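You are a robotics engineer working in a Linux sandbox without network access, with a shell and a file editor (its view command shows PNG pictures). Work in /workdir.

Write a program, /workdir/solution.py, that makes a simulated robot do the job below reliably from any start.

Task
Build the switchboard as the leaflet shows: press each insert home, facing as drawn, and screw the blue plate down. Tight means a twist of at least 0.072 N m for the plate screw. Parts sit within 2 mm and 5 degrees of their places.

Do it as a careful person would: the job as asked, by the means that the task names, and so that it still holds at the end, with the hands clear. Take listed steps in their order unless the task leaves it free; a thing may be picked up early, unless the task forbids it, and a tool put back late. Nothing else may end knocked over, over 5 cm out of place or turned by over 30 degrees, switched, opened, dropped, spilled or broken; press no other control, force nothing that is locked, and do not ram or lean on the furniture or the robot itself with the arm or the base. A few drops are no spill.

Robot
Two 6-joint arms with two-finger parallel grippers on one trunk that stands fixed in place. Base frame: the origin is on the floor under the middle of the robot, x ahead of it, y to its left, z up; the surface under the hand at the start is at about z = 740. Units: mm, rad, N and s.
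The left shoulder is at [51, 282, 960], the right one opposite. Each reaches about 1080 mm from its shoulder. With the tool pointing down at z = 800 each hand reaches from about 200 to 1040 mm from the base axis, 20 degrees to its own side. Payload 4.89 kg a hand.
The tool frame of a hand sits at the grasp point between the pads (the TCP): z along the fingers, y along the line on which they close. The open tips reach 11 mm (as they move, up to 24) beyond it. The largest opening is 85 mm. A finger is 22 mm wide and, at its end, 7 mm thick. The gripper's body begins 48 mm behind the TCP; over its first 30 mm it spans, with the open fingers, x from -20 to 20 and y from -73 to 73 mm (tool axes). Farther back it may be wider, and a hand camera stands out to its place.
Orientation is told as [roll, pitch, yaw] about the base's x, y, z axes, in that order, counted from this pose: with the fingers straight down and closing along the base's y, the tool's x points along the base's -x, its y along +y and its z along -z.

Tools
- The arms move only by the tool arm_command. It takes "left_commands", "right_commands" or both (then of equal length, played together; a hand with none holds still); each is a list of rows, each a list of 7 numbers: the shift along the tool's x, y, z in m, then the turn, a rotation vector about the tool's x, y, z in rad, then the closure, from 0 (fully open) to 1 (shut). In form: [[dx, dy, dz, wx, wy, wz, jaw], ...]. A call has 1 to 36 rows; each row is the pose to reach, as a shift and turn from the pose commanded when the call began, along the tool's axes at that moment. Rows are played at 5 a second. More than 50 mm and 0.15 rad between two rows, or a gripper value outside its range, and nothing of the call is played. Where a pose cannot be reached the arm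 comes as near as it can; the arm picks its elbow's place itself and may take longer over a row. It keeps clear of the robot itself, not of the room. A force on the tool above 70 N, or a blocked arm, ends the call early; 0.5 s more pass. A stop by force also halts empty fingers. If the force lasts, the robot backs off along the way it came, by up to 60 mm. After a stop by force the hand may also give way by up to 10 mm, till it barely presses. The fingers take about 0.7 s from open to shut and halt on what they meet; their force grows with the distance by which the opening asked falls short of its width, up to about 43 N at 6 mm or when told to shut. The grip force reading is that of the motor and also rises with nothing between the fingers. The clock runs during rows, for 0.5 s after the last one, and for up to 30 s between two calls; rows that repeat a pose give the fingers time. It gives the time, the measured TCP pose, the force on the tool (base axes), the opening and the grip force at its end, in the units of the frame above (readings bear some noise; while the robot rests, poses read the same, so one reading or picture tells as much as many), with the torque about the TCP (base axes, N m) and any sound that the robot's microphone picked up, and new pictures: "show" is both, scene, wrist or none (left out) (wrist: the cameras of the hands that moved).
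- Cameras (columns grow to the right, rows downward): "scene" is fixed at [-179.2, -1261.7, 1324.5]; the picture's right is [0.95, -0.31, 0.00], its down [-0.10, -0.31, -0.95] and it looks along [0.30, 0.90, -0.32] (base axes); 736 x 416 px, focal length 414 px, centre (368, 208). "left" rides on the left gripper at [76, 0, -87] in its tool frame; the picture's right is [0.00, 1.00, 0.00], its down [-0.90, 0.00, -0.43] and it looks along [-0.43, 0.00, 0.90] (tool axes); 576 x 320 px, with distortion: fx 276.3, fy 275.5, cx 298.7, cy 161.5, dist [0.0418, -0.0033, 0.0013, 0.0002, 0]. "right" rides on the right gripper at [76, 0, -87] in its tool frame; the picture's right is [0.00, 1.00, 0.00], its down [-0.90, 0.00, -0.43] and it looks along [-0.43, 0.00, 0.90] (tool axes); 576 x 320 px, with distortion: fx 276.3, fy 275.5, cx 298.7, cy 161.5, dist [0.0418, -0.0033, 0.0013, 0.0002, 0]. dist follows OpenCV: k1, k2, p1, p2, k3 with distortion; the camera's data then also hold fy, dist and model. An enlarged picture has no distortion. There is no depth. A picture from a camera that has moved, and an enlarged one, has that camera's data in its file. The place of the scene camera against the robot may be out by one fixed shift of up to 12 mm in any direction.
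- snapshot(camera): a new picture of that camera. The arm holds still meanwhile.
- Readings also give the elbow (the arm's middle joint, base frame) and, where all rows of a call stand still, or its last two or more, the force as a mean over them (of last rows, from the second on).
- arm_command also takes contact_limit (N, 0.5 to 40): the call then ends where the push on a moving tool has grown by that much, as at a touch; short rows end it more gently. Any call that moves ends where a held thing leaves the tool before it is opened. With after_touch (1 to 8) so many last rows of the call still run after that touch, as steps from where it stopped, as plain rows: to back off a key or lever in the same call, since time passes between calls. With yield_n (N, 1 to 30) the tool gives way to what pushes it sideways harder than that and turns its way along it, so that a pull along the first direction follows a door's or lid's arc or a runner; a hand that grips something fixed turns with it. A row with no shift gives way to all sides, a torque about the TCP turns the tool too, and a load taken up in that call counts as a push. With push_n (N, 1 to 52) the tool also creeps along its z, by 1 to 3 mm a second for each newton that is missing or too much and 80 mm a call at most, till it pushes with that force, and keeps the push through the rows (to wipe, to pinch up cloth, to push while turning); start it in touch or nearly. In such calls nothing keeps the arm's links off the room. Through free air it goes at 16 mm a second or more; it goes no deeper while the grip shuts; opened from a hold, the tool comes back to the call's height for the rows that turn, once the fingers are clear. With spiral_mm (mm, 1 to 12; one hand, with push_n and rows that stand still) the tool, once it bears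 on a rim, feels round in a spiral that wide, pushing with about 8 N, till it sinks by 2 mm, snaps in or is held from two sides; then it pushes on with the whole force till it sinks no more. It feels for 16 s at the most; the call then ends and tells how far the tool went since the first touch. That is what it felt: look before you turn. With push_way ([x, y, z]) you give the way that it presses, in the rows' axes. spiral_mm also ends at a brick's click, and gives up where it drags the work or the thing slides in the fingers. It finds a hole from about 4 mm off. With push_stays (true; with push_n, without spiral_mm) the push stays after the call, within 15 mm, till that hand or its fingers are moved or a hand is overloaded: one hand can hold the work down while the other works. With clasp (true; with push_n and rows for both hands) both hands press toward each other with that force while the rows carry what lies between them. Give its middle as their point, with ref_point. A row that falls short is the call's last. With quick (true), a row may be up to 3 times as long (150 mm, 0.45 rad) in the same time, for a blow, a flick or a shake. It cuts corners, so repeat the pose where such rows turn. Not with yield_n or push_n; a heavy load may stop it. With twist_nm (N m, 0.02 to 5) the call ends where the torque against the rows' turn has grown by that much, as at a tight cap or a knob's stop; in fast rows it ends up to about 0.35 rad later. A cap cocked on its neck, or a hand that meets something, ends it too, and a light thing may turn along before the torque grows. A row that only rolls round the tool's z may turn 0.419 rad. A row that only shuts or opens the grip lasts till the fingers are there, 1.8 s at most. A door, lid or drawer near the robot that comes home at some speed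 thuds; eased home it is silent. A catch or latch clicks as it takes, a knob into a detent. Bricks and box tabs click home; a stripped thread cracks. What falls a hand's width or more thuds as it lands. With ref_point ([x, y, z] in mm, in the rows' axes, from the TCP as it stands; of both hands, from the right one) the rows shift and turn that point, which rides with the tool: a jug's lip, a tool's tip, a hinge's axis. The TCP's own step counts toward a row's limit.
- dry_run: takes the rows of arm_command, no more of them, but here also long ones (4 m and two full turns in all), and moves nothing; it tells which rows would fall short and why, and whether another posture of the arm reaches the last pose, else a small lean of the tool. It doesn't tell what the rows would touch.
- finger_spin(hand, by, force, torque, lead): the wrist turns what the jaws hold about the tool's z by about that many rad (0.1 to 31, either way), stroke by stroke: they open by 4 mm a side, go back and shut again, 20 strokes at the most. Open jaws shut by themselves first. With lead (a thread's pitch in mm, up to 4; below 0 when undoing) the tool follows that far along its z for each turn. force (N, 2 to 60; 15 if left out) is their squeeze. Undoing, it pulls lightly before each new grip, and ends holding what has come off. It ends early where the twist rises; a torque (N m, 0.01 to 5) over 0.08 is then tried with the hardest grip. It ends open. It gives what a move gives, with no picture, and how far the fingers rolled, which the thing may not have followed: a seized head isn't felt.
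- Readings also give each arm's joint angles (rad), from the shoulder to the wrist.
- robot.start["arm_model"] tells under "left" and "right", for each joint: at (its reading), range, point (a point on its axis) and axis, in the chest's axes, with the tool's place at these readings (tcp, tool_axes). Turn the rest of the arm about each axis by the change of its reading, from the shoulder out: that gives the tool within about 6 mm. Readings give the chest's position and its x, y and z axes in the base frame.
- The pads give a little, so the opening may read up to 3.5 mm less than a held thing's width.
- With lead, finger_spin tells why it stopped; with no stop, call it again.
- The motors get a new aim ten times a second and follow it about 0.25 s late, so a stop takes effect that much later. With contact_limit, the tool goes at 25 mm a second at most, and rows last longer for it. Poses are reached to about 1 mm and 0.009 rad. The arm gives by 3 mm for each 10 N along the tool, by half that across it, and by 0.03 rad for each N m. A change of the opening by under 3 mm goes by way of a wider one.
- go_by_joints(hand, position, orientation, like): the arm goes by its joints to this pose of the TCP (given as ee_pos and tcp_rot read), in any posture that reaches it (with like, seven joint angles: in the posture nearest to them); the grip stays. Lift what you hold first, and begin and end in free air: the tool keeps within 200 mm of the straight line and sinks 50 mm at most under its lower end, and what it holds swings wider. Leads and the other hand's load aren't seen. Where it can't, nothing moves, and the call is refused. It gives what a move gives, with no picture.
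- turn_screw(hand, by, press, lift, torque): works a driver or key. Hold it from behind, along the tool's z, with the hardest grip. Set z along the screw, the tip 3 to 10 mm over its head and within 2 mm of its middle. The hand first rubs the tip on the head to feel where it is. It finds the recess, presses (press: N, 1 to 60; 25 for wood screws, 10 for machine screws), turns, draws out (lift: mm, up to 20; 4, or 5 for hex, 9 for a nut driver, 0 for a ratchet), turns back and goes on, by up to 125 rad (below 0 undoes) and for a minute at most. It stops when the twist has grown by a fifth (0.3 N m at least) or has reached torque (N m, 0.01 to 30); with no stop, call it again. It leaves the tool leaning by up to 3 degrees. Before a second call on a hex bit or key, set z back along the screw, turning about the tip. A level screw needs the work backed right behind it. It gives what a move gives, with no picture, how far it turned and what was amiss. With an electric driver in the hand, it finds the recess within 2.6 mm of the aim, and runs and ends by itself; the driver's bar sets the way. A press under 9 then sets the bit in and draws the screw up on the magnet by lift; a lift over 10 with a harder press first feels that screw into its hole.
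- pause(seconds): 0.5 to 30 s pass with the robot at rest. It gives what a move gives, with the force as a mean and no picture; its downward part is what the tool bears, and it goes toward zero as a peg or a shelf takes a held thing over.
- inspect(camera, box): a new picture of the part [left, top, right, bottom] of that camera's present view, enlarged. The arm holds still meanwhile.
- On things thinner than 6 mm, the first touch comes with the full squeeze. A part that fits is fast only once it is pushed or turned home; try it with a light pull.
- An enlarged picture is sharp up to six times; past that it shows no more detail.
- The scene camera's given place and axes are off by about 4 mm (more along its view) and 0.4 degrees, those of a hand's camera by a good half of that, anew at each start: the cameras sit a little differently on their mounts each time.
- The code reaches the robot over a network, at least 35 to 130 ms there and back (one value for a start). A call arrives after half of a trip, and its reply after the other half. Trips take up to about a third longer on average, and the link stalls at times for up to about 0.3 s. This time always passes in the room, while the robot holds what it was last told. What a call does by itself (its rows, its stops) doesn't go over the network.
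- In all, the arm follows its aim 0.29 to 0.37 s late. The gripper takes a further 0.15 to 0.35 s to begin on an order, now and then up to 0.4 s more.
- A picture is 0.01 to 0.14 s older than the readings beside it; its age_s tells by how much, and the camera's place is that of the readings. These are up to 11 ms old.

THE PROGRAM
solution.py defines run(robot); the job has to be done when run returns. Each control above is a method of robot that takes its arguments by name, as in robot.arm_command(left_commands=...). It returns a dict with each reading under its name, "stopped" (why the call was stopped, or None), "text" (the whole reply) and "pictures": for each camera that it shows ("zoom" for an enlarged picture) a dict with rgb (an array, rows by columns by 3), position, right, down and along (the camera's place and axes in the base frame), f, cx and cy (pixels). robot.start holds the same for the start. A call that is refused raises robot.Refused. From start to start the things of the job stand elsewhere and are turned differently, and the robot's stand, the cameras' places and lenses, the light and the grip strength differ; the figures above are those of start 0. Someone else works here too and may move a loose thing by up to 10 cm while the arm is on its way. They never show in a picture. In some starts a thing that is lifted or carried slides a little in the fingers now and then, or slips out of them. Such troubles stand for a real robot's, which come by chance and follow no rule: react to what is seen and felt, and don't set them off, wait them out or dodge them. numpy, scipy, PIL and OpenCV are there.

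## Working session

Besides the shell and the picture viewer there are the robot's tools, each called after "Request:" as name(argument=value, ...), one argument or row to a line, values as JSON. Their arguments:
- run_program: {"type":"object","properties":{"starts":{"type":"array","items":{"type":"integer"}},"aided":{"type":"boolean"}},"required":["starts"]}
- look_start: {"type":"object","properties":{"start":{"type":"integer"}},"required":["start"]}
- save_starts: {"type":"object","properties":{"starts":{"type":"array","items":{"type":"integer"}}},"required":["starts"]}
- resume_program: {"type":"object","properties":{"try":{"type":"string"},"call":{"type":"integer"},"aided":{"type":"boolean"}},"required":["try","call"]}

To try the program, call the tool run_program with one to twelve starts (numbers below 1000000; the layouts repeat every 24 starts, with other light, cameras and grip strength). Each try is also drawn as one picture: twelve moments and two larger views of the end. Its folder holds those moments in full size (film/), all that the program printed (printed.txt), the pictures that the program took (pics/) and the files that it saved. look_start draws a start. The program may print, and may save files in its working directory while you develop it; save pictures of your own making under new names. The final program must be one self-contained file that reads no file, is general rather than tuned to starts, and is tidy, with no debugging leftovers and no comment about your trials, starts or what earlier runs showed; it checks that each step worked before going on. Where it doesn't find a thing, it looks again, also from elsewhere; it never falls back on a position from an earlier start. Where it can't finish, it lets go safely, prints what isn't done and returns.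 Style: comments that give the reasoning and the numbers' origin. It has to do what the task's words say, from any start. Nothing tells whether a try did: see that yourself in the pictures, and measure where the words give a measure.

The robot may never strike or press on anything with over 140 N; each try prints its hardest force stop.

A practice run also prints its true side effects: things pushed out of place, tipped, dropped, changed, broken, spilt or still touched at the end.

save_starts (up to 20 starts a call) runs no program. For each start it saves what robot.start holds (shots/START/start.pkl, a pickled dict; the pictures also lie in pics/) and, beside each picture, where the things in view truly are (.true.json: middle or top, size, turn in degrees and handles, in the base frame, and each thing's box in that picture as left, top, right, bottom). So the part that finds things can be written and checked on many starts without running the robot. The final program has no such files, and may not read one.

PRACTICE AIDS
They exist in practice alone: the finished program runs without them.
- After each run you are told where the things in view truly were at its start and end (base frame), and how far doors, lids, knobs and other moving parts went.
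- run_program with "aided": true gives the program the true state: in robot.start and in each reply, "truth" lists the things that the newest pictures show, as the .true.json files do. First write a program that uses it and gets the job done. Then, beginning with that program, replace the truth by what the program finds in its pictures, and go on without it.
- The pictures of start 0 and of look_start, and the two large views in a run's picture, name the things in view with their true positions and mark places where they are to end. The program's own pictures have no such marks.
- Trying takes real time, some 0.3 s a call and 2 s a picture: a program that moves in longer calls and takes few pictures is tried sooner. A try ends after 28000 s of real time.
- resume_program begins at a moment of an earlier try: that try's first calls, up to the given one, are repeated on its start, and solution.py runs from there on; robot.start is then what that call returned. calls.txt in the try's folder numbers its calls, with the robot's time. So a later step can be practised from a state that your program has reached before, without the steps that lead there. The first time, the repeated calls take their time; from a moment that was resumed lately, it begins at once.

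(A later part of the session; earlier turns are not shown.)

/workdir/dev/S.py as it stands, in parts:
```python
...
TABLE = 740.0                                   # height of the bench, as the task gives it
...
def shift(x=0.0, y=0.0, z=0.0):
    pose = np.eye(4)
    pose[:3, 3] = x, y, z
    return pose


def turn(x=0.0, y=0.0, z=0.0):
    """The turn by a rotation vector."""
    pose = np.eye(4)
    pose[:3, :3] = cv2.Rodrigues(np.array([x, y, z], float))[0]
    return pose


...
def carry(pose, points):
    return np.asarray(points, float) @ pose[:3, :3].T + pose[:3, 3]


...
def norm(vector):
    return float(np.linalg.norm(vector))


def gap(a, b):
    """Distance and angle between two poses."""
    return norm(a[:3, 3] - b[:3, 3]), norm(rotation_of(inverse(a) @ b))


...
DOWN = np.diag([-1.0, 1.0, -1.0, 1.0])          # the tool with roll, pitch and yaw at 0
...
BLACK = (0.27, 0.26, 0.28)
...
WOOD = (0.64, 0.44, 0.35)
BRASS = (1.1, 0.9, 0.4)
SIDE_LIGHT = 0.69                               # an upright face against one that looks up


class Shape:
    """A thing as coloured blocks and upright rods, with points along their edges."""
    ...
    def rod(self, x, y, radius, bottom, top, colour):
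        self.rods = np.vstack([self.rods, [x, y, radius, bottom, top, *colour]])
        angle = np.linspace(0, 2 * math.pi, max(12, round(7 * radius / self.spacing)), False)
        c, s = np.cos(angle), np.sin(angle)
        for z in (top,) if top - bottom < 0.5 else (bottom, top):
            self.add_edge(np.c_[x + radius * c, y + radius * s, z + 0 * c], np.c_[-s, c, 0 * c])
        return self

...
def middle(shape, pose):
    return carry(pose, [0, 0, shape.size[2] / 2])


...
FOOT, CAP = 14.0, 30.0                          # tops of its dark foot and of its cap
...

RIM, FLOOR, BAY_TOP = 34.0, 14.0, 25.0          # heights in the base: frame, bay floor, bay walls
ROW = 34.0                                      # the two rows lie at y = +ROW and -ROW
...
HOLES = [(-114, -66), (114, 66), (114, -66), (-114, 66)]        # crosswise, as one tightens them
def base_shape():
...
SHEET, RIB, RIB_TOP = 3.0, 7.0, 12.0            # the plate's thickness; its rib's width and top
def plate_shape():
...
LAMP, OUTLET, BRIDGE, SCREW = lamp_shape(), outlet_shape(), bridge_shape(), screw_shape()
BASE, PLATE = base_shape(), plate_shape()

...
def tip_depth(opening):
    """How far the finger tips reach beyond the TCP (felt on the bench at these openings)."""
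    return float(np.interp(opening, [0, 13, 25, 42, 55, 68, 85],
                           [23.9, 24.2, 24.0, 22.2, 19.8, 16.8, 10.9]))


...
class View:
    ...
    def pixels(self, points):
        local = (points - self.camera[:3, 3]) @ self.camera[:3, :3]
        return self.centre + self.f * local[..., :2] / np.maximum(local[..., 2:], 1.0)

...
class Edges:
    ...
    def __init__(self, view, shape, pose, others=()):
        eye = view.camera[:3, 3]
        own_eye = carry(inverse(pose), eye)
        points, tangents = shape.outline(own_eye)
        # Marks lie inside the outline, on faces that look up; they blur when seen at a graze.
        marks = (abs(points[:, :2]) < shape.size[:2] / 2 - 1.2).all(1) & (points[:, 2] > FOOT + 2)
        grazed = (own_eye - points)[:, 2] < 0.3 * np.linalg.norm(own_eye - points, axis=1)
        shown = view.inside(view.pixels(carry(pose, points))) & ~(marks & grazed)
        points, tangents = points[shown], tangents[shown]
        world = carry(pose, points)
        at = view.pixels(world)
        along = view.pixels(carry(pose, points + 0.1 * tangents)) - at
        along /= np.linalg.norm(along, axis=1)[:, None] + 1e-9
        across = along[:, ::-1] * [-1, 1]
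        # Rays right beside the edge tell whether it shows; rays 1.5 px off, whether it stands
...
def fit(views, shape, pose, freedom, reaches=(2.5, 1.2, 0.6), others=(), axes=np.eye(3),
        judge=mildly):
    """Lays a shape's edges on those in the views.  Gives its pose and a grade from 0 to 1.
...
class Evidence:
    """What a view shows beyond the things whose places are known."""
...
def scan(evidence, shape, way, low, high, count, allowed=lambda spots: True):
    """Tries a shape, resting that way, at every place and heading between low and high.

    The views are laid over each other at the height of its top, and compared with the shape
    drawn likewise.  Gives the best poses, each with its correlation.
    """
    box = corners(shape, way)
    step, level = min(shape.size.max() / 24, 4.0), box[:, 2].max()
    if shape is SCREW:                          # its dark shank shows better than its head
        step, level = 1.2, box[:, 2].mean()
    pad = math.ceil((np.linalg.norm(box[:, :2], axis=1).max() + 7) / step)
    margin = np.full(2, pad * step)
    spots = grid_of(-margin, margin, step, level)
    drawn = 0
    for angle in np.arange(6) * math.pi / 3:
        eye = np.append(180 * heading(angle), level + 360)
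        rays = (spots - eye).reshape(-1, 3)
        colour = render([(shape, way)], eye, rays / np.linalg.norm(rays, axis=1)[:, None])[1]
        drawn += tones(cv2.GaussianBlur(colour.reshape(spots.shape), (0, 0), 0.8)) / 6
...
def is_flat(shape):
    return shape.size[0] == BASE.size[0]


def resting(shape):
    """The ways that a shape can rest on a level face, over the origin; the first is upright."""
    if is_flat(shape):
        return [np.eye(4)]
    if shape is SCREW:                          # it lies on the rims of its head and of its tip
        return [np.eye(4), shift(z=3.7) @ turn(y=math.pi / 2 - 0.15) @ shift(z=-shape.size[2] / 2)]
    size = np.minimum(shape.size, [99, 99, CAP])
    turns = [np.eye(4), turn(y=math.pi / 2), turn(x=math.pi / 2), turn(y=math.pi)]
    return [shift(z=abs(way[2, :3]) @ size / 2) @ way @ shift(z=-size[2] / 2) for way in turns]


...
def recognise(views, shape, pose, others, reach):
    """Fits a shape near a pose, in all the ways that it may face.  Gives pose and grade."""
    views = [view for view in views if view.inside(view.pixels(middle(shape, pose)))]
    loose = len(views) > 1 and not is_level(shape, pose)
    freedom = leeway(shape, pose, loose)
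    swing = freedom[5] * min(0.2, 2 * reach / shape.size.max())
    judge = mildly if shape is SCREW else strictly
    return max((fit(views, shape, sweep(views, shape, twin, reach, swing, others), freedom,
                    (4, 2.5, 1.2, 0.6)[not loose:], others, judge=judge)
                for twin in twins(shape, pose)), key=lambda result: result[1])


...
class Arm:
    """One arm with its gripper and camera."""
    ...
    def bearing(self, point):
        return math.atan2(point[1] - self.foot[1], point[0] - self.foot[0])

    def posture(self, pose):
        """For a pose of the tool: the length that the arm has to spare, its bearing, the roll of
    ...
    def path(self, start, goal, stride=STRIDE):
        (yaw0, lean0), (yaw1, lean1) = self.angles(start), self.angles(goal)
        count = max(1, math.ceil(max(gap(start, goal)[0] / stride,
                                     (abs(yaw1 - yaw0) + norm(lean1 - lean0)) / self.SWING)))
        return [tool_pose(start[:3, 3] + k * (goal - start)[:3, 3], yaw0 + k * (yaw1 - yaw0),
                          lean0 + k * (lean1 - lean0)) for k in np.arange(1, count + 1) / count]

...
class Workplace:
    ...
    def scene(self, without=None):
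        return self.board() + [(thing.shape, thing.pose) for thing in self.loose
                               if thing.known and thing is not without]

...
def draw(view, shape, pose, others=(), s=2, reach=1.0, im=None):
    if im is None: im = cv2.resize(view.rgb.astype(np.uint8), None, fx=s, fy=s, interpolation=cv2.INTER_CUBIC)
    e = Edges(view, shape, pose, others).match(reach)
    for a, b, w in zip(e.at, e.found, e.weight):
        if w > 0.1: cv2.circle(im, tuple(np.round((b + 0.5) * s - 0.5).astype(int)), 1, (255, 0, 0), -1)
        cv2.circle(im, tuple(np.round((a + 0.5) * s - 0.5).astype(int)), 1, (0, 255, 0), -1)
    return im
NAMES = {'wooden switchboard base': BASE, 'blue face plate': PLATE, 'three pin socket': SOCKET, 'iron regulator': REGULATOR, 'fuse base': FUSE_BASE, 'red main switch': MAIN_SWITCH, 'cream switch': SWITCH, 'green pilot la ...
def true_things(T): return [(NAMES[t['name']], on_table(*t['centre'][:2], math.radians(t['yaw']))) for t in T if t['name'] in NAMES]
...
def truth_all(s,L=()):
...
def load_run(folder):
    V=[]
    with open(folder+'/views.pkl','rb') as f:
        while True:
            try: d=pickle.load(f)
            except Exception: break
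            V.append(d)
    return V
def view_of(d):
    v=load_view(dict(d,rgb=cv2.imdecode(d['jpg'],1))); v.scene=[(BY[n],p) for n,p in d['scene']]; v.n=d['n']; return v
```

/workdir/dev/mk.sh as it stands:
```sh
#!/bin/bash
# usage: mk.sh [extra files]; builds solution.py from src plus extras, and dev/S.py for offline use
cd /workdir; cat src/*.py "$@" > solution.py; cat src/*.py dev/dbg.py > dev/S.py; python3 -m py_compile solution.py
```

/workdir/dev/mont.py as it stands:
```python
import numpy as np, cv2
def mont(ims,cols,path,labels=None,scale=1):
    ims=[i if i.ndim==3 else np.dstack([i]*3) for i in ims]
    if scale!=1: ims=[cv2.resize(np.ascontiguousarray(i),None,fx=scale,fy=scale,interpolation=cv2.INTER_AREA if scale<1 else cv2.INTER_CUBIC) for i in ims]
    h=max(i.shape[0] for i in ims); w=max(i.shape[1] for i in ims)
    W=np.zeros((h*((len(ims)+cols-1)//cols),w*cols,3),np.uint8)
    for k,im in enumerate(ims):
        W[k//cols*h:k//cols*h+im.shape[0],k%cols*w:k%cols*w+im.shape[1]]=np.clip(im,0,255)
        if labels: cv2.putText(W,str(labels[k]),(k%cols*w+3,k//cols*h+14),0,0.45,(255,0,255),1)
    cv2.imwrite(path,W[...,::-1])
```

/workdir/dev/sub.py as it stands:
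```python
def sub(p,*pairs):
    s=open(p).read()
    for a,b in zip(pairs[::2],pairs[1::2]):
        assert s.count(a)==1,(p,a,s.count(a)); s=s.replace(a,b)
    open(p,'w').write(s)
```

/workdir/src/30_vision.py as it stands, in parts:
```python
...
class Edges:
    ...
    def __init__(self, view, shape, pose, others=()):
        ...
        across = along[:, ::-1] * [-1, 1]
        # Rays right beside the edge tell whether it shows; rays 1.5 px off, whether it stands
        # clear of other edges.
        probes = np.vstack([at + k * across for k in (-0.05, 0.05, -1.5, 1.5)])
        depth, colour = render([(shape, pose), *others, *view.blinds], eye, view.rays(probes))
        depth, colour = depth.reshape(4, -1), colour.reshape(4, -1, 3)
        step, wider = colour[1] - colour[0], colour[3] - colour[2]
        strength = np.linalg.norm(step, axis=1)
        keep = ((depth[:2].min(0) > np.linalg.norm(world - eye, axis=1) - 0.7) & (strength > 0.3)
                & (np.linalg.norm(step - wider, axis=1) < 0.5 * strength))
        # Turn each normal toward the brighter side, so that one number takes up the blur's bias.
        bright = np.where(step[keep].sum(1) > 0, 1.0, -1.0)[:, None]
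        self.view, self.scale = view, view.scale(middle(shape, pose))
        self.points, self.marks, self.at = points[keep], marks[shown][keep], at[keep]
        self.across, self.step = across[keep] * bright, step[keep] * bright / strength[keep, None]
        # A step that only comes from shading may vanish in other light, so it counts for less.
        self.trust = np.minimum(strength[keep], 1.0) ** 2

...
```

View /workdir/v/prof.png

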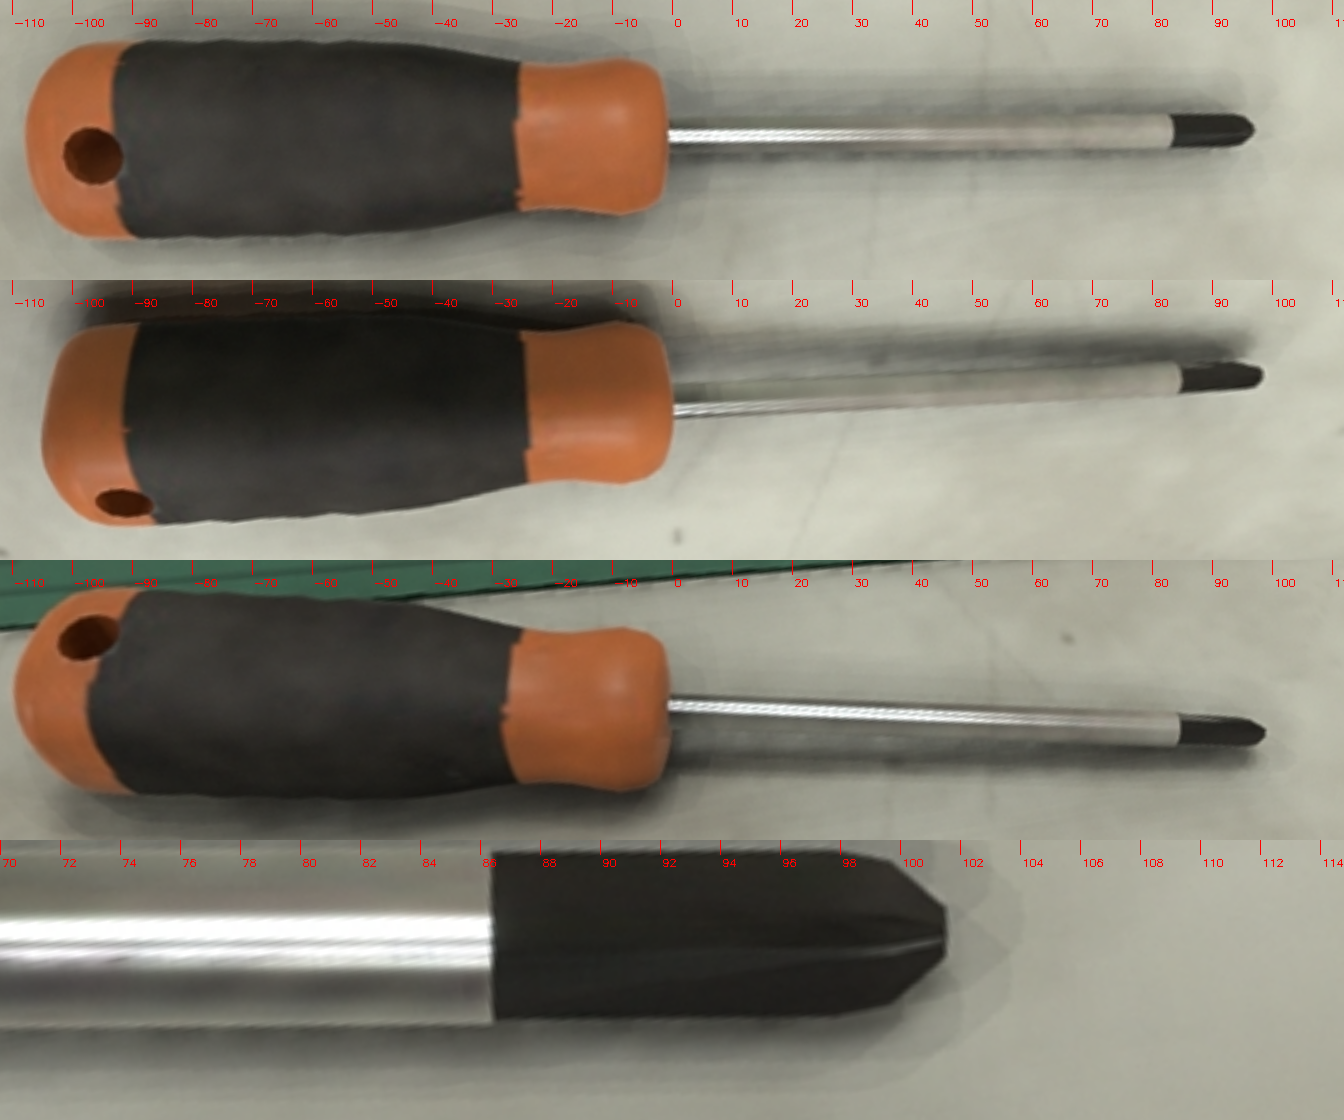

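View /workdir/start0/pics/000_scene.png

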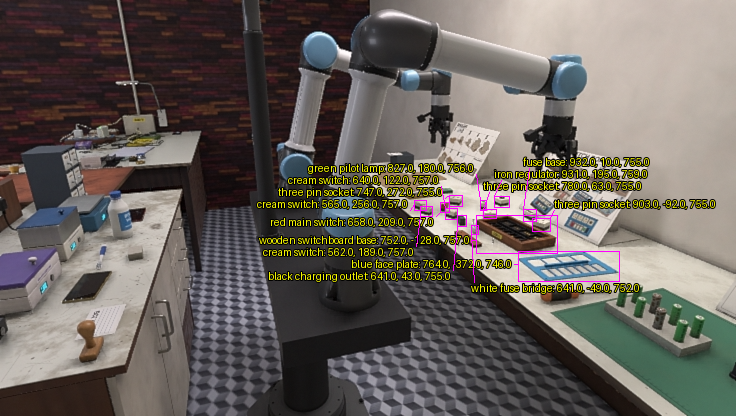

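```bash
cd /workdir && dev/mk.sh && cat dev/t21.py; cat > dev/t26.py <<'E'
import sys; sys.path.insert(0,'dev')
from S import *
class R: pass
for s in range(24):
    r=R(); r.start=pickle.load(open('shots/%d/start.pkl'%s,'rb'))
    A=[Arm(r,k) for k in('right','left')]
    T=truth_all(s); base=[p for sh,p in T if sh is BASE]
    if not base: print(s,'no base'); continue
    base=base[0]; out=[]
    phi=0.8
    # tool in driver frame: driver z up, hand leaning toward +x
    tool=shift(z=111)@turn(y=-phi)@DOWN@shift(z=6-tip_depth(25))
    for x,y in HOLES:
        p=carry(base,[x,y,RIM+SHEET+8]); o=[]
        for a in A:
            best=max((min(a.posture(shift(*p)@turn(z=a.bearing(p)+m+w)@tool)[0] for w in(-.9,0,.9)),m) for m in np.arange(-.5,.51,.1))
            inner=min(norm((a.posture(shift(*p)@turn(z=a.bearing(p)+best[1]+w)@tool)[3][1]-a.foot)[:2]) for w in (-.9,0,.9))
            o.append('%4.0f:%4.0f(%.1f)%s'%(norm((p-a.foot)[:2]),best[0],best[1],'!' if inner<230 else ' '))
        out.append('/'.join(o))
    print('%2d'%s,'%4.0f %4.0f'%tuple(base[:2,3]),' | '.join(out))
print(A[0].roll_limit, r.start['arm_model']['right']['range'], tool)
E
python3 dev/t26.py
```

```text
import sys; sys.path.insert(0,'dev')
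from S import *
class R:
    Refused=Exception
for s in range(24):
    r=R(); r.start=pickle.load(open('shots/%d/start.pkl'%s,'rb')); j=Job(r); T=truth_all(s)
    b=[p for a,p in T if a is BASE][0]
    d=lambda p:min(norm((p-a.foot)[:2]) for a in j.arms)
    far=sorted([(int(d(p[:3,3])),a.name) for a,p in T if a is not BASE])[-3:]
    print(s,'holes',[int(d(carry(b,[x,y,0]))) for x,y in HOLES],'centre',int(d(b[:3,3])),'bays',max(int(d((b@p)[:3,3])) for a,p in INSERTS),far,[(int(p[0,3]),int(p[1,3]),int(math.degrees(yaw_of(p)))) for a,p in T if a is PLATE])
print(j.arms[0].foot,j.arms[0].span,j.arms[0].hand,j.arms[0].link,j.arms[0].offset)
 0  752 -128  737: 274(-0.0) / 758: 253(-0.0)  |  787: 224(-0.0) /1009:   4(-0.0)  |  658: 353(-0.0) / 920:  93(-0.0)  |  855: 157(-0.0) / 864: 148(-0.0) 
 1  592 -133  617: 393(-0.0) / 641: 369(-0.0)  |  620: 389(-0.0) / 895: 117(-0.0)  |  496: 508(-0.0) / 812: 200(-0.0)  |  721: 290(-0.0) / 744: 267(-0.0) 
 2  789   -3  846: 166(-0.0) / 957:  56(-0.0)  |  854: 158(-0.0) / 734: 277(-0.0)  |  958:  55(-0.0) / 858: 155(-0.0)  |  726: 285(-0.0) / 849: 164(-0.0) 
 3  842  -77  854: 158(-0.0) / 814: 198(-0.0)  |  874: 139(-0.0) /1043: -30(-0.0)  |  749: 263(-0.0) / 937:  76(-0.0)  |  966:  47(-0.0) / 935:  78(-0.0) 
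 4  582  -95  640: 370(-0.0) / 610: 400(-0.0)  |  618: 392(-0.0) / 859: 153(-0.0)  |  499: 506(-0.0) / 771: 241(-0.0)  |  736: 275(-0.0) / 719: 292(-0.0) 
 5  805  -52  851: 161(-0.0) / 779: 233(-0.0)  |  832: 180(-0.0) / 992:  21(-0.0)  |  715: 296(-0.0) / 879: 134(-0.0)  |  952:  61(-0.0) / 905: 108(-0.0) 
 6  784 -143  781: 230(-0.0) / 805: 207(-0.0)  |  791: 221(-0.0) /1034: -21(-0.0)  |  667: 343(-0.0) / 929:  84(-0.0)  |  890: 123(-0.0) / 925:  88(-0.0) 
 7  820 -154  836: 177(-0.0) /1073: -60(-0.0)  |  796: 216(-0.0) / 835: 177(-0.0)  |  912: 101(-0.0) / 950:  63(-0.0)  |  707: 304(-0.0) / 973:  40(-0.0) 
 8  685 -190  659: 352(-0.0) / 748: 263(-0.0)  |  698: 312(-0.0) /1000:  13(-0.0)  |  569: 439(-0.0) / 913: 100(-0.0)  |  773: 238(-0.0) / 853: 159(-0.0) 
 9  758   -5  846: 166(-0.0) / 719: 292(-0.0)  |  798: 214(-0.0) / 924:  89(-0.0)  |  689: 322(-0.0) / 808: 204(-0.0)  |  938:  75(-0.0) / 847: 165(-0.0) 
10  727 -125  743: 268(-0.0) / 747: 264(-0.0)  |  739: 272(-0.0) / 980:  33(-0.0)  |  618: 392(-0.0) / 876: 136(-0.0)  |  847: 165(-0.0) / 866: 146(-0.0) 
11  822  -34  861: 151(-0.0) / 777: 234(-0.0)  |  867: 145(-0.0) /1002:  11(-0.0)  |  744: 267(-0.0) / 894: 119(-0.0)  |  969:  44(-0.0) / 900: 113(-0.0) 
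12  798  -90  798: 213(-0.0) / 777: 235(-0.0)  |  839: 173(-0.0) /1020:  -7(-0.0)  |  710: 301(-0.0) / 924:  89(-0.0)  |  915:  98(-0.0) / 889: 123(-0.0) 
13  713 -236  663: 347(-0.0) / 801: 211(-0.0)  |  718: 293(-0.0) /1053: -39(-0.0)  |  588: 421(-0.0) / 964:  49(-0.0)  |  781: 230(-0.0) / 905: 108(-0.0) 
14  874 -199  756: 255(-0.0) / 892: 120(-0.0)  |  941:  72(-0.0) /1153:-140(-0.0)  |  819: 194(-0.0) /1107: -94(-0.0)  |  887: 125(-0.0) / 949:  64(-0.0) 
15  743  -17  803: 209(-0.0) / 695: 316(-0.0)  |  805: 207(-0.0) / 931:  82(-0.0)  |  683: 328(-0.0) / 829: 183(-0.0)  |  909: 104(-0.0) / 813: 199(-0.0) 
16  829  -56  866: 146(-0.0) / 800: 211(-0.0)  |  856: 156(-0.0) /1015:  -2(-0.0)  |  737: 275(-0.0) / 902: 111(-0.0)  |  970:  43(-0.0) / 926:  87(-0.0) 
17  807 -100  796: 216(-0.0) / 788: 224(-0.0)  |  850: 163(-0.0) /1035: -21(-0.0)  |  720: 291(-0.0) / 941:  71(-0.0)  |  915:  98(-0.0) / 897: 115(-0.0) 
18  795  -76  806: 206(-0.0) / 768: 243(-0.0)  |  838: 174(-0.0) /1009:   5(-0.0)  |  711: 300(-0.0) / 910: 103(-0.0)  |  920:  92(-0.0) / 883: 130(-0.0) 
19  570   30  734: 277(-0.0) / 533: 475(-0.0)  |  648: 362(-0.0) / 758: 253(-0.0)  |  551: 457(-0.0) / 654: 356(-0.0)  |  810: 202(-0.0) / 657: 353(-0.0) 
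20  905 -203  985:  28(-0.0) /1071: -57(-0.0)  |  766: 245(-0.0) /1045: -32(-0.0)  |  757: 255(-0.0) / 931:  81(-0.0)  |  992:  21(-0.0) /1171:-157(-0.0) 
21  708  -53  750: 261(-0.0) / 682: 329(-0.0)  |  762: 250(-0.0) / 926:  87(-0.0)  |  637: 373(-0.0) / 831: 181(-0.0)  |  859: 154(-0.0) / 795: 217(-0.0) 
22  840 -107  820: 192(-0.0) / 820: 192(-0.0)  |  880: 133(-0.0) /1066: -52(-0.0)  |  750: 262(-0.0) / 971:  42(-0.0)  |  941:  72(-0.0) / 930:  83(-0.0) 
23  761 -198  735: 277(-0.0) / 818: 194(-0.0)  |  759: 252(-0.0) /1055: -41(-0.0)  |  633: 377(-0.0) / 953:  59(-0.0)  |  846: 166(-0.0) / 934:  79(-0.0) 
3.05433 [[-2.96706, 2.96706], [-1.65806, 1.95477], [0.0, 0.0], [0.03491, 2.86234], [-1.15192, 4.76475], [-2.96706, 2.96706], [-3.05433, 3.05433]] [[ -0.7    0.     0.72 -12.91]
 [  0.     1.     0.     0.  ]
 [ -0.72   0.    -0.7  123.54]
 [  0.     0.     0.     1.  ]]
```

```bash
cd /workdir && cp -r src /tmp/src_before_driver && python3 - <<'E'
import sys; sys.path.insert(0,'dev')
from sub import sub
sub('src/20_shapes.py',
'''BRASS = (1.1, 0.9, 0.4)
''','''BRASS = (1.1, 0.9, 0.4)
ORANGE = (1.3, 0.72, 0.45)
''',
'''RIM, FLOOR, BAY_TOP =''','''def driver_shape():
    """The screwdriver, standing on its tip.  Its bright shaft mirrors whatever is round it."""
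    shape, bottom = Shape("screwdriver", (33, 33, 204), 3.0), 0.0
    for top, radius, colour in (
            (1.0, 1.4, BLACK), (2.0, 2.2, BLACK), (14.5, 2.8, BLACK), (98.5, 2.8, SHAFT),
            (101, 11.2, ORANGE), (123, 12.6, ORANGE), (130, 13.4, BLACK), (137, 14.8, BLACK),
            (145, 15.9, BLACK), (189, 16.5, BLACK), (196, 15.6, ORANGE), (201, 13.0, ORANGE),
            (204, 8.0, ORANGE)):
        shape.rod(0, 0, radius, bottom, top, colour)
        bottom = top
    return shape


RIM, FLOOR, BAY_TOP =''',
'''SIDE_LIGHT = 0.69 ''','''SHAFT = (1.3, 1.3, 1.3)
SIDE_LIGHT = 0.69 ''',
'BASE, PLATE = base_shape(), plate_shape()','BASE, PLATE, DRIVER = base_shape(), plate_shape(), driver_shape()')
sub('src/30_vision.py',
'''        marks = (abs(points[:, :2]) < shape.size[:2] / 2 - 1.2).all(1) & (points[:, 2] > FOOT + 2)
''','''        marks = ((abs(points[:, :2]) < shape.size[:2] / 2 - 1.2).all(1) & (points[:, 2] > FOOT + 2)
                 & (shape is not DRIVER))
''')
sub('src/35_search.py',
'''    if shape is SCREW:                          # its dark shank shows better than its head
        step, level = 1.2, box[:, 2].mean()
''','''    if is_round(shape):                         # it has no flat top that would show
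        step, level = max(step, 1.2), box[:, 2].mean()
''',
'''def resting(shape):
    """The ways that a shape can rest on a level face, over the origin; the first is upright."""
    if is_flat(shape):
        return [np.eye(4)]
''','''def is_round(shape):
    return not len(shape.blocks)


def resting(shape):
    """The ways that a shape can rest on a level face, over the origin; first the usual one."""
    if is_flat(shape):
        return [np.eye(4)]
    if shape is DRIVER:                         # on its handle, the tip toward x
        return [shift(z=16.0) @ turn(y=-math.pi / 2) @ shift(z=-shape.size[2] / 2)]
''',
'''    if shape is SCREW:
        return [pose]
    count =''','''    if is_round(shape):
        return [pose]
    count =''',
'judge = mildly if shape is SCREW else strictly','judge = mildly if is_round(shape) else strictly')
sub('dev/dbg.py',"'plate screw': SCREW}","'plate screw': SCREW, 'DRV': DRIVER}")
E
grep -n "DRIVER\|GRIP\|VIEWS\|LIFT\|UP \|TOUCH\|END" runs/024_start4/out.txt | cut -c1-420
cat > dev/t27.py <<'E'
import sys; sys.path.insert(0,'dev')
from S import *
from mont import mont
ims=[]
for folder in sys.argv[1:]:
    V=load_run(folder)
    W=[view_of(d) for d in V[:40]]
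    ov=[v for v in W if v.width>=560 and abs(v.f-276)<400 and v.camera[2,3]>1080 and v.scene and v.scene[0][0] is BASE and len(v.scene)==1][:8]
    base=ov[0].scene[0][1]
    t=time.time(); ev=[Evidence(v,v.scene) for v in ov]
    low,high=base[:2,3]-(300,480),base[:2,3]+(400,620)
    G=scan(ev,DRIVER,shift(z=TABLE)@resting(DRIVER)[0],low,high,6); t1=time.time()-t
    print(folder,[v.n for v in ov],'%.1fs'%t1)
    R=[]
    for p,l in G:
        p2,g=recognise(ov,DRIVER,p,ov[0].scene,4); R.append((g+l,p2))
        print('   l%.2f g%.2f'%(l,g),middle(DRIVER,p2)-base[:3,3],'%.1f'%math.degrees(math.atan2(-p2[1,2],-p2[0,2])),gap(p,p2))
    p=max(R,key=lambda r:r[0])[1]
    v=min(ov,key=lambda v:norm(v.pixels(middle(DRIVER,p))-v.centre))
    im=draw(v,DRIVER,p,s=2); c=(v.pixels(middle(DRIVER,p))*2).astype(int)
    im=np.pad(im,((300,300),(300,300),(0,0)))[c[1]+300-220:c[1]+300+220,c[0]+300-160:c[0]+300+160]; ims.append(im)
mont(ims,5,'v/a.png',[f[5:] for f in sys.argv[1:]],1.0)
E
dev/mk.sh && python3 dev/t27.py runs/019_start{6,14,19,20,21} runs/020_start{0,1,4} runs/021_start{2,3}
```

```text
8:   41 DRIVER [{'name': 'cross screwdriver', 'centre': [536.0, -466.0, 755.0], 'size': [204.0, 34.0, 31.0], 'yaw': 7.0, 'tilt': 0, 'foot_top_z': [740.0, 771.0], 'handles': [[480.0, -473.0, 755.0]]}] 7
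9:   74 VIEWS 13
24:   88 GRIP 0.2 [{'name': 'cross screwdriver', 'centre': [536.0, -466.0, 755.0], 'size': [204.0, 34.0, 31.0], 'yaw': 7.0, 'tilt': 1, 'foot_top_z': [739.0, 771.0], 'handles': [[480.0, -473.0, 755.0]]}] 34.1
25:   90 LIFT [468.4 -473.5 840.8 y7 l0.20] F[-0.5  0.1 -1.3] w33.7   [0.02, 0.05, -0.02] [{'name': 'cross screwdriver', 'centre': [535.0, -466.0, 832.0], 'size': [204.0, 34.0, 31.0], 'yaw': 7.0, 'tilt': 1, 'foot_top_z': [816.0, 848.0], 'handles': [[479.0, -472.0, 832.0]]}]Traceback (most recent call last):
  File "/workdir/dev/t27.py", line 6, in <module>
    V=load_run(folder)
  File "/workdir/dev/S.py", line 2073, in load_run
    with open(folder+'/views.pkl','rb') as f:
         ~~~~^^^^^^^^^^^^^^^^^^^^^^^^^^
FileNotFoundError: [Errno 2] No such file or directory: 'runs/019_start6/views.pkl'
```

```bash
cd /workdir && ls -la runs/*/views.pkl | awk '{print $5,$9}'; df -h /workdir | tail -1; python3 dev/t27.py runs/020_start{0,1,4} runs/021_start{1,2,3,5}
```

```text
68520885 runs/020_start0/views.pkl
46955286 runs/020_start1/views.pkl
72396146 runs/020_start4/views.pkl
13525985 runs/021_start1/views.pkl
12163253 runs/021_start2/views.pkl
11480337 runs/021_start3/views.pkl
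23467613 runs/021_start5/views.pkl
18552686 runs/022_start1/views.pkl
18441141 runs/022_start13/views.pkl
14174968 runs/022_start5/views.pkl
15240659 runs/022_start8/views.pkl
12190190 runs/023_start4/views.pkl
17316774 runs/023_start5/views.pkl
17963223 runs/023_start8/views.pkl
3694649 runs/024_start4/views.pkl
2519330 runs/024_start5/views.pkl
2585760 runs/024_start8/views.pkl
12098241 runs/025_start13/views.pkl
11756373 runs/025_start5/views.pkl
7176896 runs/025_start7/views.pkl
12603194 runs/025_start8/views.pkl
11091658 runs/026_start13/views.pkl
11204864 runs/026_start5/views.pkl
11680199 runs/026_start8/views.pkl
15252241 runs/027_start13/views.pkl
14800774 runs/027_start5/views.pkl
15526295 runs/027_start8/views.pkl
/dev/vda        252G  3.7G   78G   5% /
runs/020_start0 [6, 7, 8, 9, 15, 16, 17, 18] 7.2s
   l0.84 g0.41 [-105.68 -395.6    16.  ] -3.4 (5.813250190899187, 0.01228491102239017)
   l0.78 g0.45 [-205.23 -387.87   16.  ] 174.8 (1.4583849518379104, 0.0073922528893220485)
   l0.65 g0.33 [-148.08  504.45   16.  ] -147.1 (6.8808135513732225, 0.04839237183105534)
   l0.63 g0.35 [-59.09 577.51  16.  ] 46.5 (14.010043571190897, 0.1053050985548892)
   l0.61 g0.32 [-169.58   81.31   16.  ] 86.3 (5.002430355040288, 0.023980929818492855)
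   l0.60 g0.31 [-171.52  -35.73   16.  ] -88.6 (3.691362804952861, 0.0313824809704724)
runs/020_start1 [6, 7, 8, 9, 15, 16, 17, 18] 5.2s
   l0.79 g0.45 [-116.09 -366.7    16.  ] 160.1 (4.220934070856587, 0.029327881324506665)
   l0.74 g0.44 [ -17.03 -393.45   16.  ] -13.6 (8.994192232794532, 0.07200265214009689)
   l0.67 g0.31 [-89.31 506.42  16.  ] -146.0 (7.686900843672974, 0.029376692969446307)
   l0.65 g0.34 [  4.67 586.02  16.  ] 43.9 (11.091879735393466, 0.05987942103932172)
   l0.60 g0.33 [-120.29   90.62   16.  ] 95.4 (12.331700554229142, 0.07709490139582996)
   l0.59 g0.31 [-43.58 233.04  16.  ] 177.8 (19.501851822207712, 0.16197416853061924)
runs/020_start4 [6, 7, 8, 9, 15, 16, 17, 18] 6.8s
   l0.86 g0.51 [ -50.36 -366.3    16.  ] 10.0 (10.422978029333734, 0.0576749615075706)
   l0.78 g0.44 [-148.68 -382.63   16.  ] -172.0 (2.8536121611373235, 0.013299077739119603)
   l0.66 g0.33 [-129.17  518.39   16.  ] -146.6 (7.818638188107147, 0.040252757710596526)
   l0.64 g0.36 [-29.74 589.72  16.  ] 36.9 (12.767945734181199, 0.061467297384980205)
   l0.61 g0.32 [-151.01  -23.58   16.  ] -88.1 (6.179886879215197, 0.04007046793227784)
   l0.60 g0.33 [-148.14  107.36   16.  ] 86.0 (7.434303299581057, 0.027958862378266156)
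runs/021_start1 [6, 7, 8, 9, 15, 16, 17, 18] 6.5s
   l0.79 g0.45 [-115.34 -366.3    16.  ] 160.1 (4.771928854640641, 0.02893313683769606)
   l0.74 g0.45 [ -16.36 -392.4    16.  ] -13.1 (6.944797304397917, 0.06345910254333757)
   l0.67 g0.33 [-89.49 506.37  16.  ] -146.0 (7.88979888463446, 0.03041087374771547)
   l0.65 g0.36 [  7.07 577.42  16.  ] 31.5 (11.729175378916187, 0.09721597448214186)
   l0.60 g0.35 [-119.2    85.86   16.  ] 94.6 (9.99757457579691, 0.0636835117047311)
   l0.60 g0.31 [-40.43 239.    16.  ] 166.5 (4.480669876910453, 0.02372432289599976)
runs/021_start2 [6, 7, 8, 9, 15, 16, 17, 18] 5.3s
   l0.82 g0.35 [ -58.24 -385.75   16.  ] 176.5 (4.3036661904435665, 0.022124761675870595)
   l0.81 g0.51 [  40.86 -387.58   16.  ] -2.9 (5.237317208478269, 0.0023957844764471337)
   l0.68 g0.32 [-88.73 478.22  16.  ] -148.0 (7.314740029964415, 0.005304558335094574)
   l0.65 g0.31 [  1.53 552.37  16.  ] 44.1 (12.075671733999886, 0.06430094863100017)
   l0.62 g0.37 [-50.81 122.57  16.  ] -93.3 (3.2824018040691856, 0.006965939657266729)
   l0.58 g0.37 [400.42 239.28  16.  ] 141.6 (4.405096812800252, 0.0014778571155415385)
runs/021_start3 [6, 7, 8, 9, 15, 16, 17, 18] 7.0s
   l0.85 g0.37 [ -86.37 -372.87   16.  ] 169.2 (3.2560871055321954, 0.01106543082861532)
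   l0.81 g0.53 [  10.41 -391.84   16.  ] -12.9 (8.964352114548566, 0.06019302675846339)
   l0.66 g0.33 [-139.63  502.62   16.  ] -148.9 (5.928774053038061, 0.022119418524251252)
   l0.64 g0.35 [-41.87 577.67  16.  ] 41.4 (3.1376433728309747, 0.016988384309295126)
   l0.62 g0.32 [-166.69   80.37   16.  ] 94.1 (9.15577719602313, 0.05496303571685649)
   l0.57 g0.38 [-157.62  -41.96   16.  ] -83.9 (9.6067551662632, 0.053950073936502085)
runs/021_start5 [6, 7, 8, 9, 15, 16, 17, 18] 7.4s
   l0.85 g0.43 [ -90.15 -364.06   16.  ] -8.7 (7.9529692756738655, 0.013383696949603)
   l0.67 g0.37 [-100.19  528.6    16.  ] -145.1 (7.557794922072634, 0.044584727806254866)
   l0.65 g0.38 [-12.36 594.64  16.  ] 37.5 (4.875602763098438, 0.007394839188949151)
   l0.65 g0.46 [-189.23 -350.32   16.  ] 170.9 (6.817561968710472, 0.041907081295447124)
   l0.61 g0.31 [169.09 302.23  16.  ] -61.5 (10.561893320914098, 0.08475522163496982)
   l0.60 g0.34 [ 97.83 394.81  16.  ] 131.7 (10.762780154949509, 0.05429037548627377)
```

View /workdir/v/a.png

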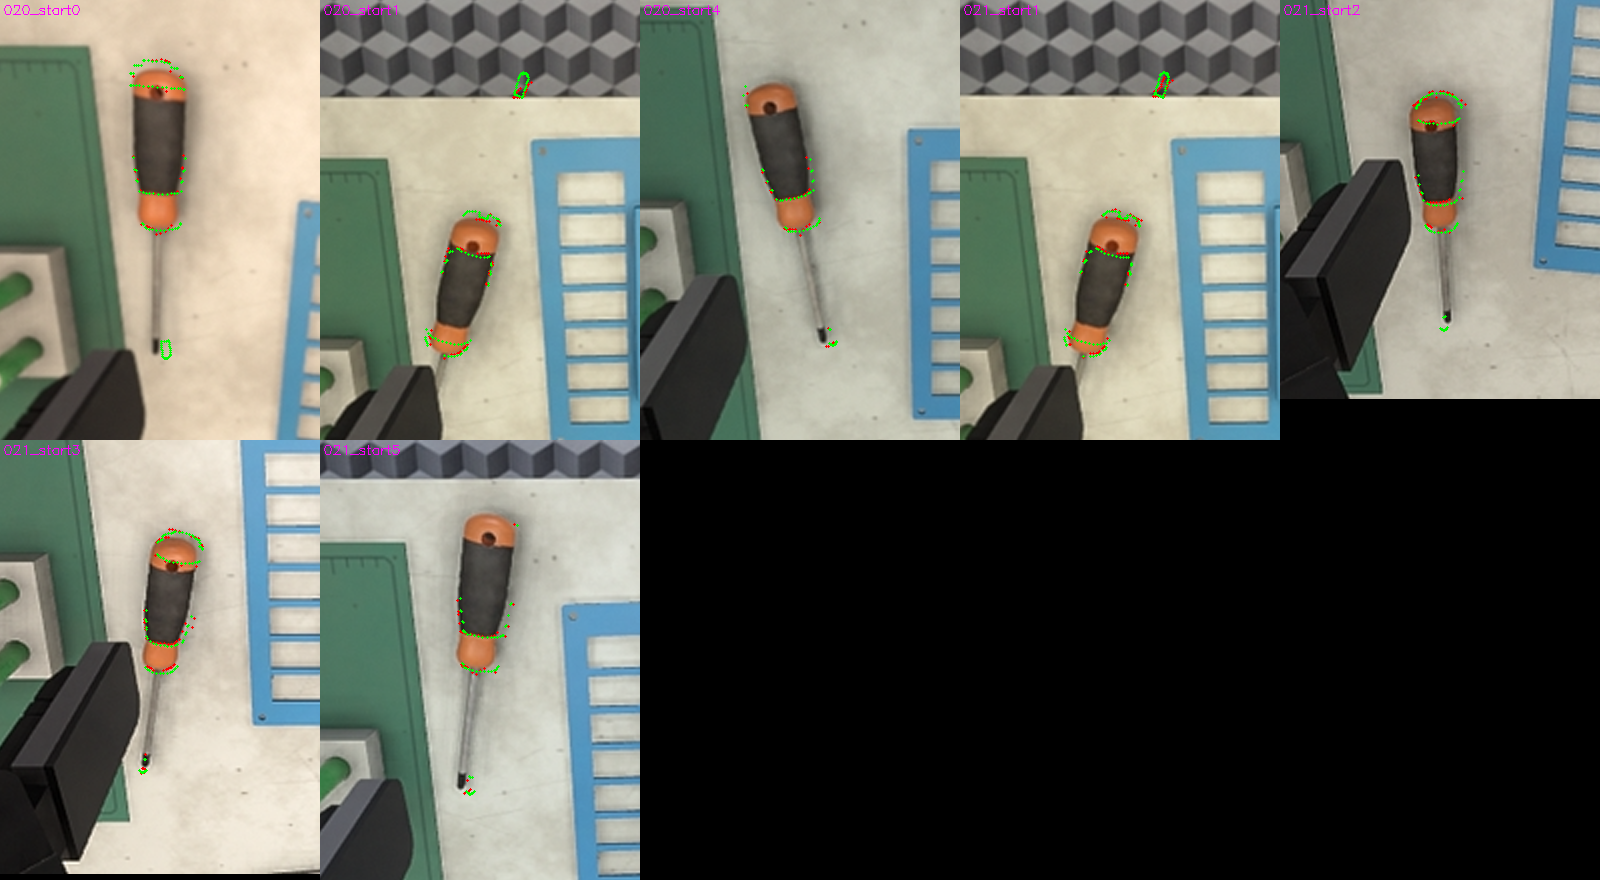

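```bash
cd /workdir && python3 - <<'E'
import sys; sys.path.insert(0,'dev')
from sub import sub
sub('src/30_vision.py',
'''        keep = ((depth[:2].min(0) > np.linalg.norm(world - eye, axis=1) - 0.7) & (strength > 0.3)
''','''        sooner = 2.5 if shape is DRIVER else 0.7        # a ray meets a thick rod before its flank
        keep = ((depth[:2].min(0) > np.linalg.norm(world - eye, axis=1) - sooner) & (strength > 0.3)
''')
E
dev/mk.sh && python3 dev/t27.py runs/020_start{0,1,4} runs/021_start{2,3,5}; grep -l screwdriver shots/*/pics/*.true.json | head -30; grep -h -A12 screwdriver shots/*/pics/*.true.json | tr -d ' \n' | grep -o '"size":[^]]*]' | sort | uniq -c
```

```text
runs/020_start0 [6, 7, 8, 9, 15, 16, 17, 18] 8.5s
   l0.84 g0.48 [-105.75 -395.67   15.99] -4.5 (6.574653945299641, 0.030719998150859032)
   l0.78 g0.48 [-206.62 -389.92   16.  ] 177.6 (6.685743397905038, 0.04046296408394341)
   l0.65 g0.35 [-140.5   506.43   16.  ] -146.8 (2.339374955489304, 0.04398973448829601)
   l0.63 g0.34 [-58.42 574.39  16.  ] 42.8 (5.386547398370755, 0.04066636635437859)
   l0.61 g0.45 [-170.02   80.95   16.  ] 87.4 (2.564949705302703, 0.004040507223043579)
   l0.60 g0.44 [-172.29  -35.32   16.  ] -89.6 (1.3245035250809467, 0.013999699818712373)
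runs/020_start1 [6, 7, 8, 9, 15, 16, 17, 18] 7.1s
   l0.79 g0.43 [-115.94 -366.04   16.  ] 160.2 (4.629873642447729, 0.02665110068344724)
   l0.74 g0.50 [ -17.04 -394.88   16.  ] -14.2 (11.417484527200106, 0.08216495852456443)
   l0.67 g0.32 [-87.27 509.03  16.  ] -146.9 (5.981129423582691, 0.04592501137542788)
   l0.65 g0.32 [  4.35 586.72  16.  ] 44.2 (12.373367493563086, 0.06544087663095279)
   l0.60 g0.45 [-116.46   89.85   16.  ] 91.7 (2.4401932383747122, 0.011450594346507106)
   l0.59 g0.34 [-44.67 237.93  16.  ] 167.3 (5.524812465274844, 0.02105921619477599)
runs/020_start4 [6, 7, 8, 9, 15, 16, 17, 18] 7.2s
   l0.86 g0.52 [ -50.17 -366.42   15.98] 9.8 (9.858349270699875, 0.05362039983082937)
   l0.78 g0.46 [-147.99 -384.31   15.99] -168.9 (4.518369957456939, 0.04130393105852594)
   l0.66 g0.35 [-122.03  523.6    16.  ] -147.4 (4.277864529253384, 0.05376250480200341)
   l0.64 g0.34 [-29.93 589.91  16.  ] 37.4 (11.698849466873243, 0.053425399892740345)
   l0.61 g0.41 [-151.53  -17.69   16.  ] -88.8 (3.994261206412578, 0.027146102728939425)
   l0.60 g0.44 [-149.25  105.86   16.  ] 87.2 (3.976081045661755, 0.007705031008064455)
runs/021_start2 [6, 7, 8, 9, 15, 16, 17, 18] 6.8s
   l0.82 g0.39 [ -58.61 -384.61   16.  ] 177.9 (5.366944571063906, 0.0455661273135937)
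   l0.81 g0.47 [  41.46 -387.75   15.99] -0.8 (8.039973126630391, 0.033504887497290296)
   l0.68 g0.35 [-80.28 483.21  16.  ] -149.9 (3.058502318638993, 0.038239795656295886)
   l0.65 g0.32 [ 11.64 548.8   16.  ] 38.0 (9.238657079784495, 0.04338345206744249)
   l0.62 g0.48 [-56.24 122.83  16.  ] -102.4 (24.012032928073005, 0.15108050709514867)
   l0.58 g0.37 [399.   236.91  16.  ] 139.5 (5.312082565339274, 0.03561649569424654)
runs/021_start3 [6, 7, 8, 9, 15, 16, 17, 18] 7.3s
   l0.85 g0.42 [ -86.79 -373.5    15.99] 170.7 (6.334710370248936, 0.03777067356979625)
   l0.81 g0.54 [  10.   -393.09   15.99] -11.9 (8.649824288918227, 0.042419656061481376)
   l0.66 g0.35 [-132.22  507.6    16.  ] -150.0 (3.568313584455234, 0.041053603630515696)
   l0.64 g0.32 [-48.78 571.54  16.  ] 42.5 (7.437419821891092, 0.03647779004580231)
   l0.62 g0.43 [-165.88   84.41   16.  ] 92.5 (4.649512689665672, 0.02705285924183206)
   l0.57 g0.43 [-158.19  -35.59   16.  ] -85.5 (4.526924741207204, 0.026307288254517308)
runs/021_start5 [6, 7, 8, 9, 15, 16, 17, 18] 7.1s
   l0.85 g0.48 [ -88.9  -364.61   15.98] -8.5 (6.922848456514953, 0.017538053112701662)
   l0.67 g0.38 [-94.51 528.83  16.  ] -147.0 (7.411604651861081, 0.01164894221775761)
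   l0.65 g0.35 [ -3.49 595.49  16.  ] 37.1 (4.5049468661907035, 0.0004702572617478269)
   l0.65 g0.44 [-188.75 -347.64   15.99] 169.4 (1.5683841824007327, 0.01522913324918694)
   l0.61 g0.40 [175.07 306.05  15.99] -50.3 (17.716268053098293, 0.11168512207837394)
   l0.60 g0.38 [103.37 387.9   16.  ] 132.6 (6.690297100510544, 0.03804206924204872)
shots/4/pics/000_left.true.json
shots/4/pics/000_right.true.json
shots/4/pics/000_scene.true.json
      3 "size":[120.0,50.0,16.0]
      3 "size":[14.0,32.0,24.0]
      3 "size":[204.0,34.0,31.0]
      6 "size":[22.0,45.0,30.0]
      3 "size":[22.0,45.0,32.0]
      6 "size":[22.0,45.0,34.0]
      3 "size":[244.0,148.0,12.0]
      3 "size":[244.0,148.0,34.0]
      9 "size":[45.0,45.0,30.0]
      3 "size":[45.0,45.0,39.0]
      3 "size":[66.0,42.0,16.0]
      3 "size":[9.0,9.0,20.0]
```

View /workdir/v/a.png

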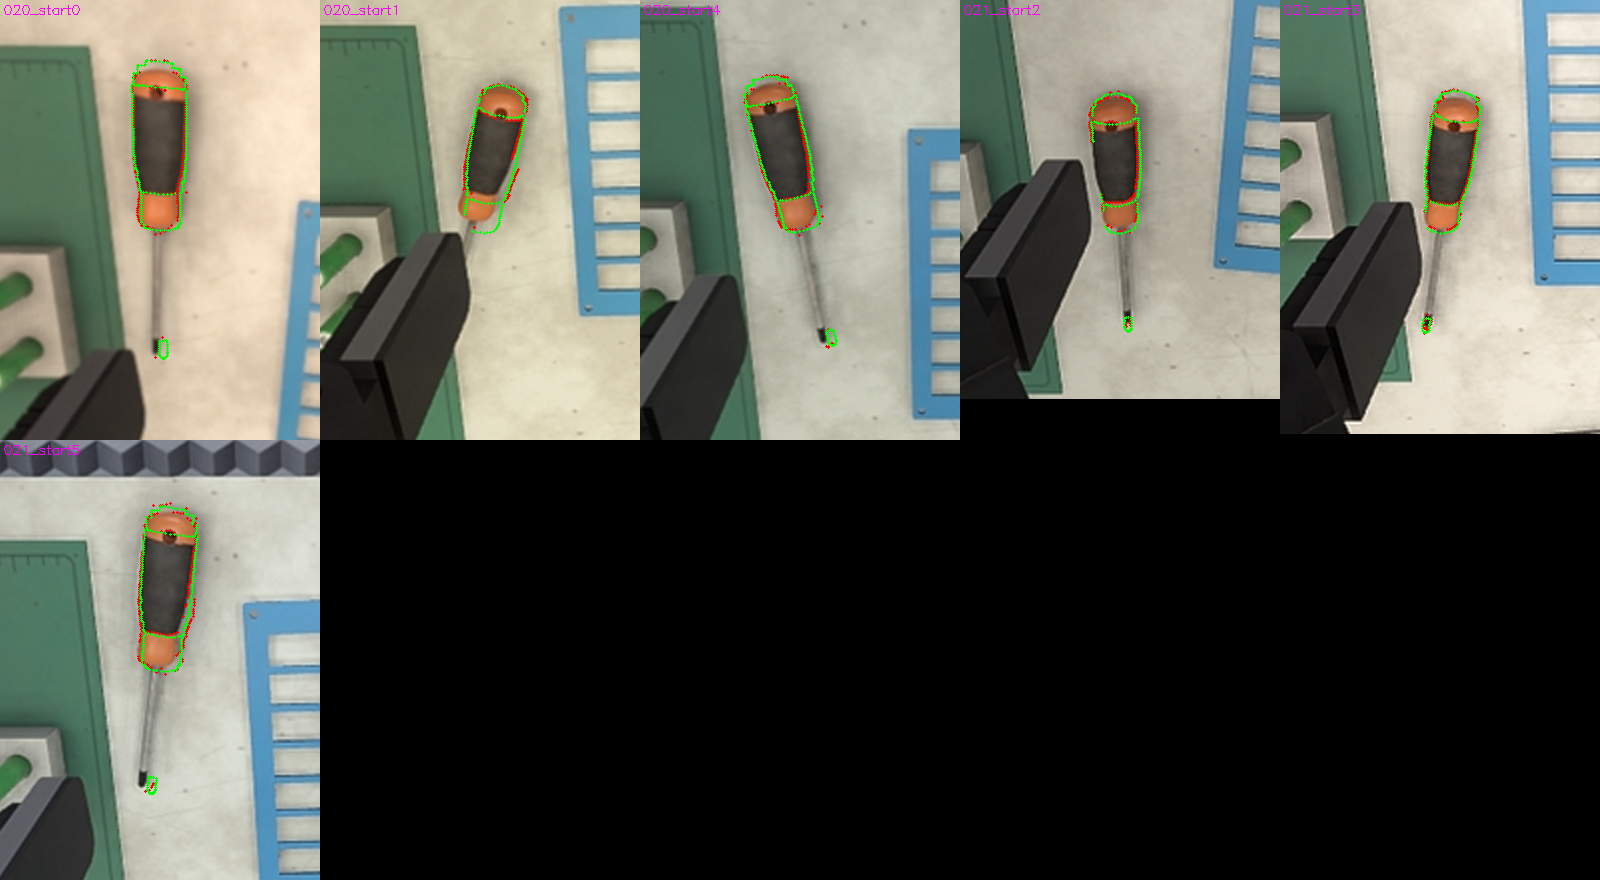

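```bash
cd /workdir && cat > dev/t28.py <<'E'
import sys; sys.path.insert(0,'dev')
from S import *
from mont import mont
V=load_run('runs/024_start4'); W=[view_of(d) for d in V]
p=shift(536,-466,TABLE)@turn(z=math.radians(7))@resting(DRIVER)[0]
vs=W[7:13]
p2,g=fit(vs,DRIVER,p,(30,30,6,.2,.2,1),(4,2.5,1.2,.6)); print(middle(DRIVER,p2),p2[:3,3],p2[:3,2],g)
for v in vs:
    q,g=fit([v],DRIVER,p2,(30,30,.05,0,0,1)); print(v.n,middle(DRIVER,q),q[:3,3],'%.2f'%g)
mont([draw(v,DRIVER,p2,s=1.0,reach=2) for v in vs]+[draw(v,DRIVER,p2,s=1.0,reach=2) for v in W[13:15]],3,'v/a.png',[str(v.n) for v in W[7:15]],1.0)
E
python3 dev/t28.py
```

```text
[ 534.6  -467.05  751.63] [ 635.79 -455.48  746.07] [-0.99 -0.11  0.05] 0.5029633319642312
7 [ 534.77 -467.05  751.63] [ 635.97 -455.6   746.06] 0.53
8 [ 534.38 -467.5   751.64] [ 635.6  -456.19  746.07] 0.45
9 [ 534.36 -467.01  751.63] [ 635.45 -454.69  746.07] 0.53
10 [ 534.63 -467.05  751.64] [ 635.81 -455.47  746.07] 0.63
11 [ 534.52 -466.79  751.63] [ 635.79 -455.96  746.07] 0.67
12 [ 534.93 -469.31  751.63] [ 635.76 -454.96  746.07] 0.66
```

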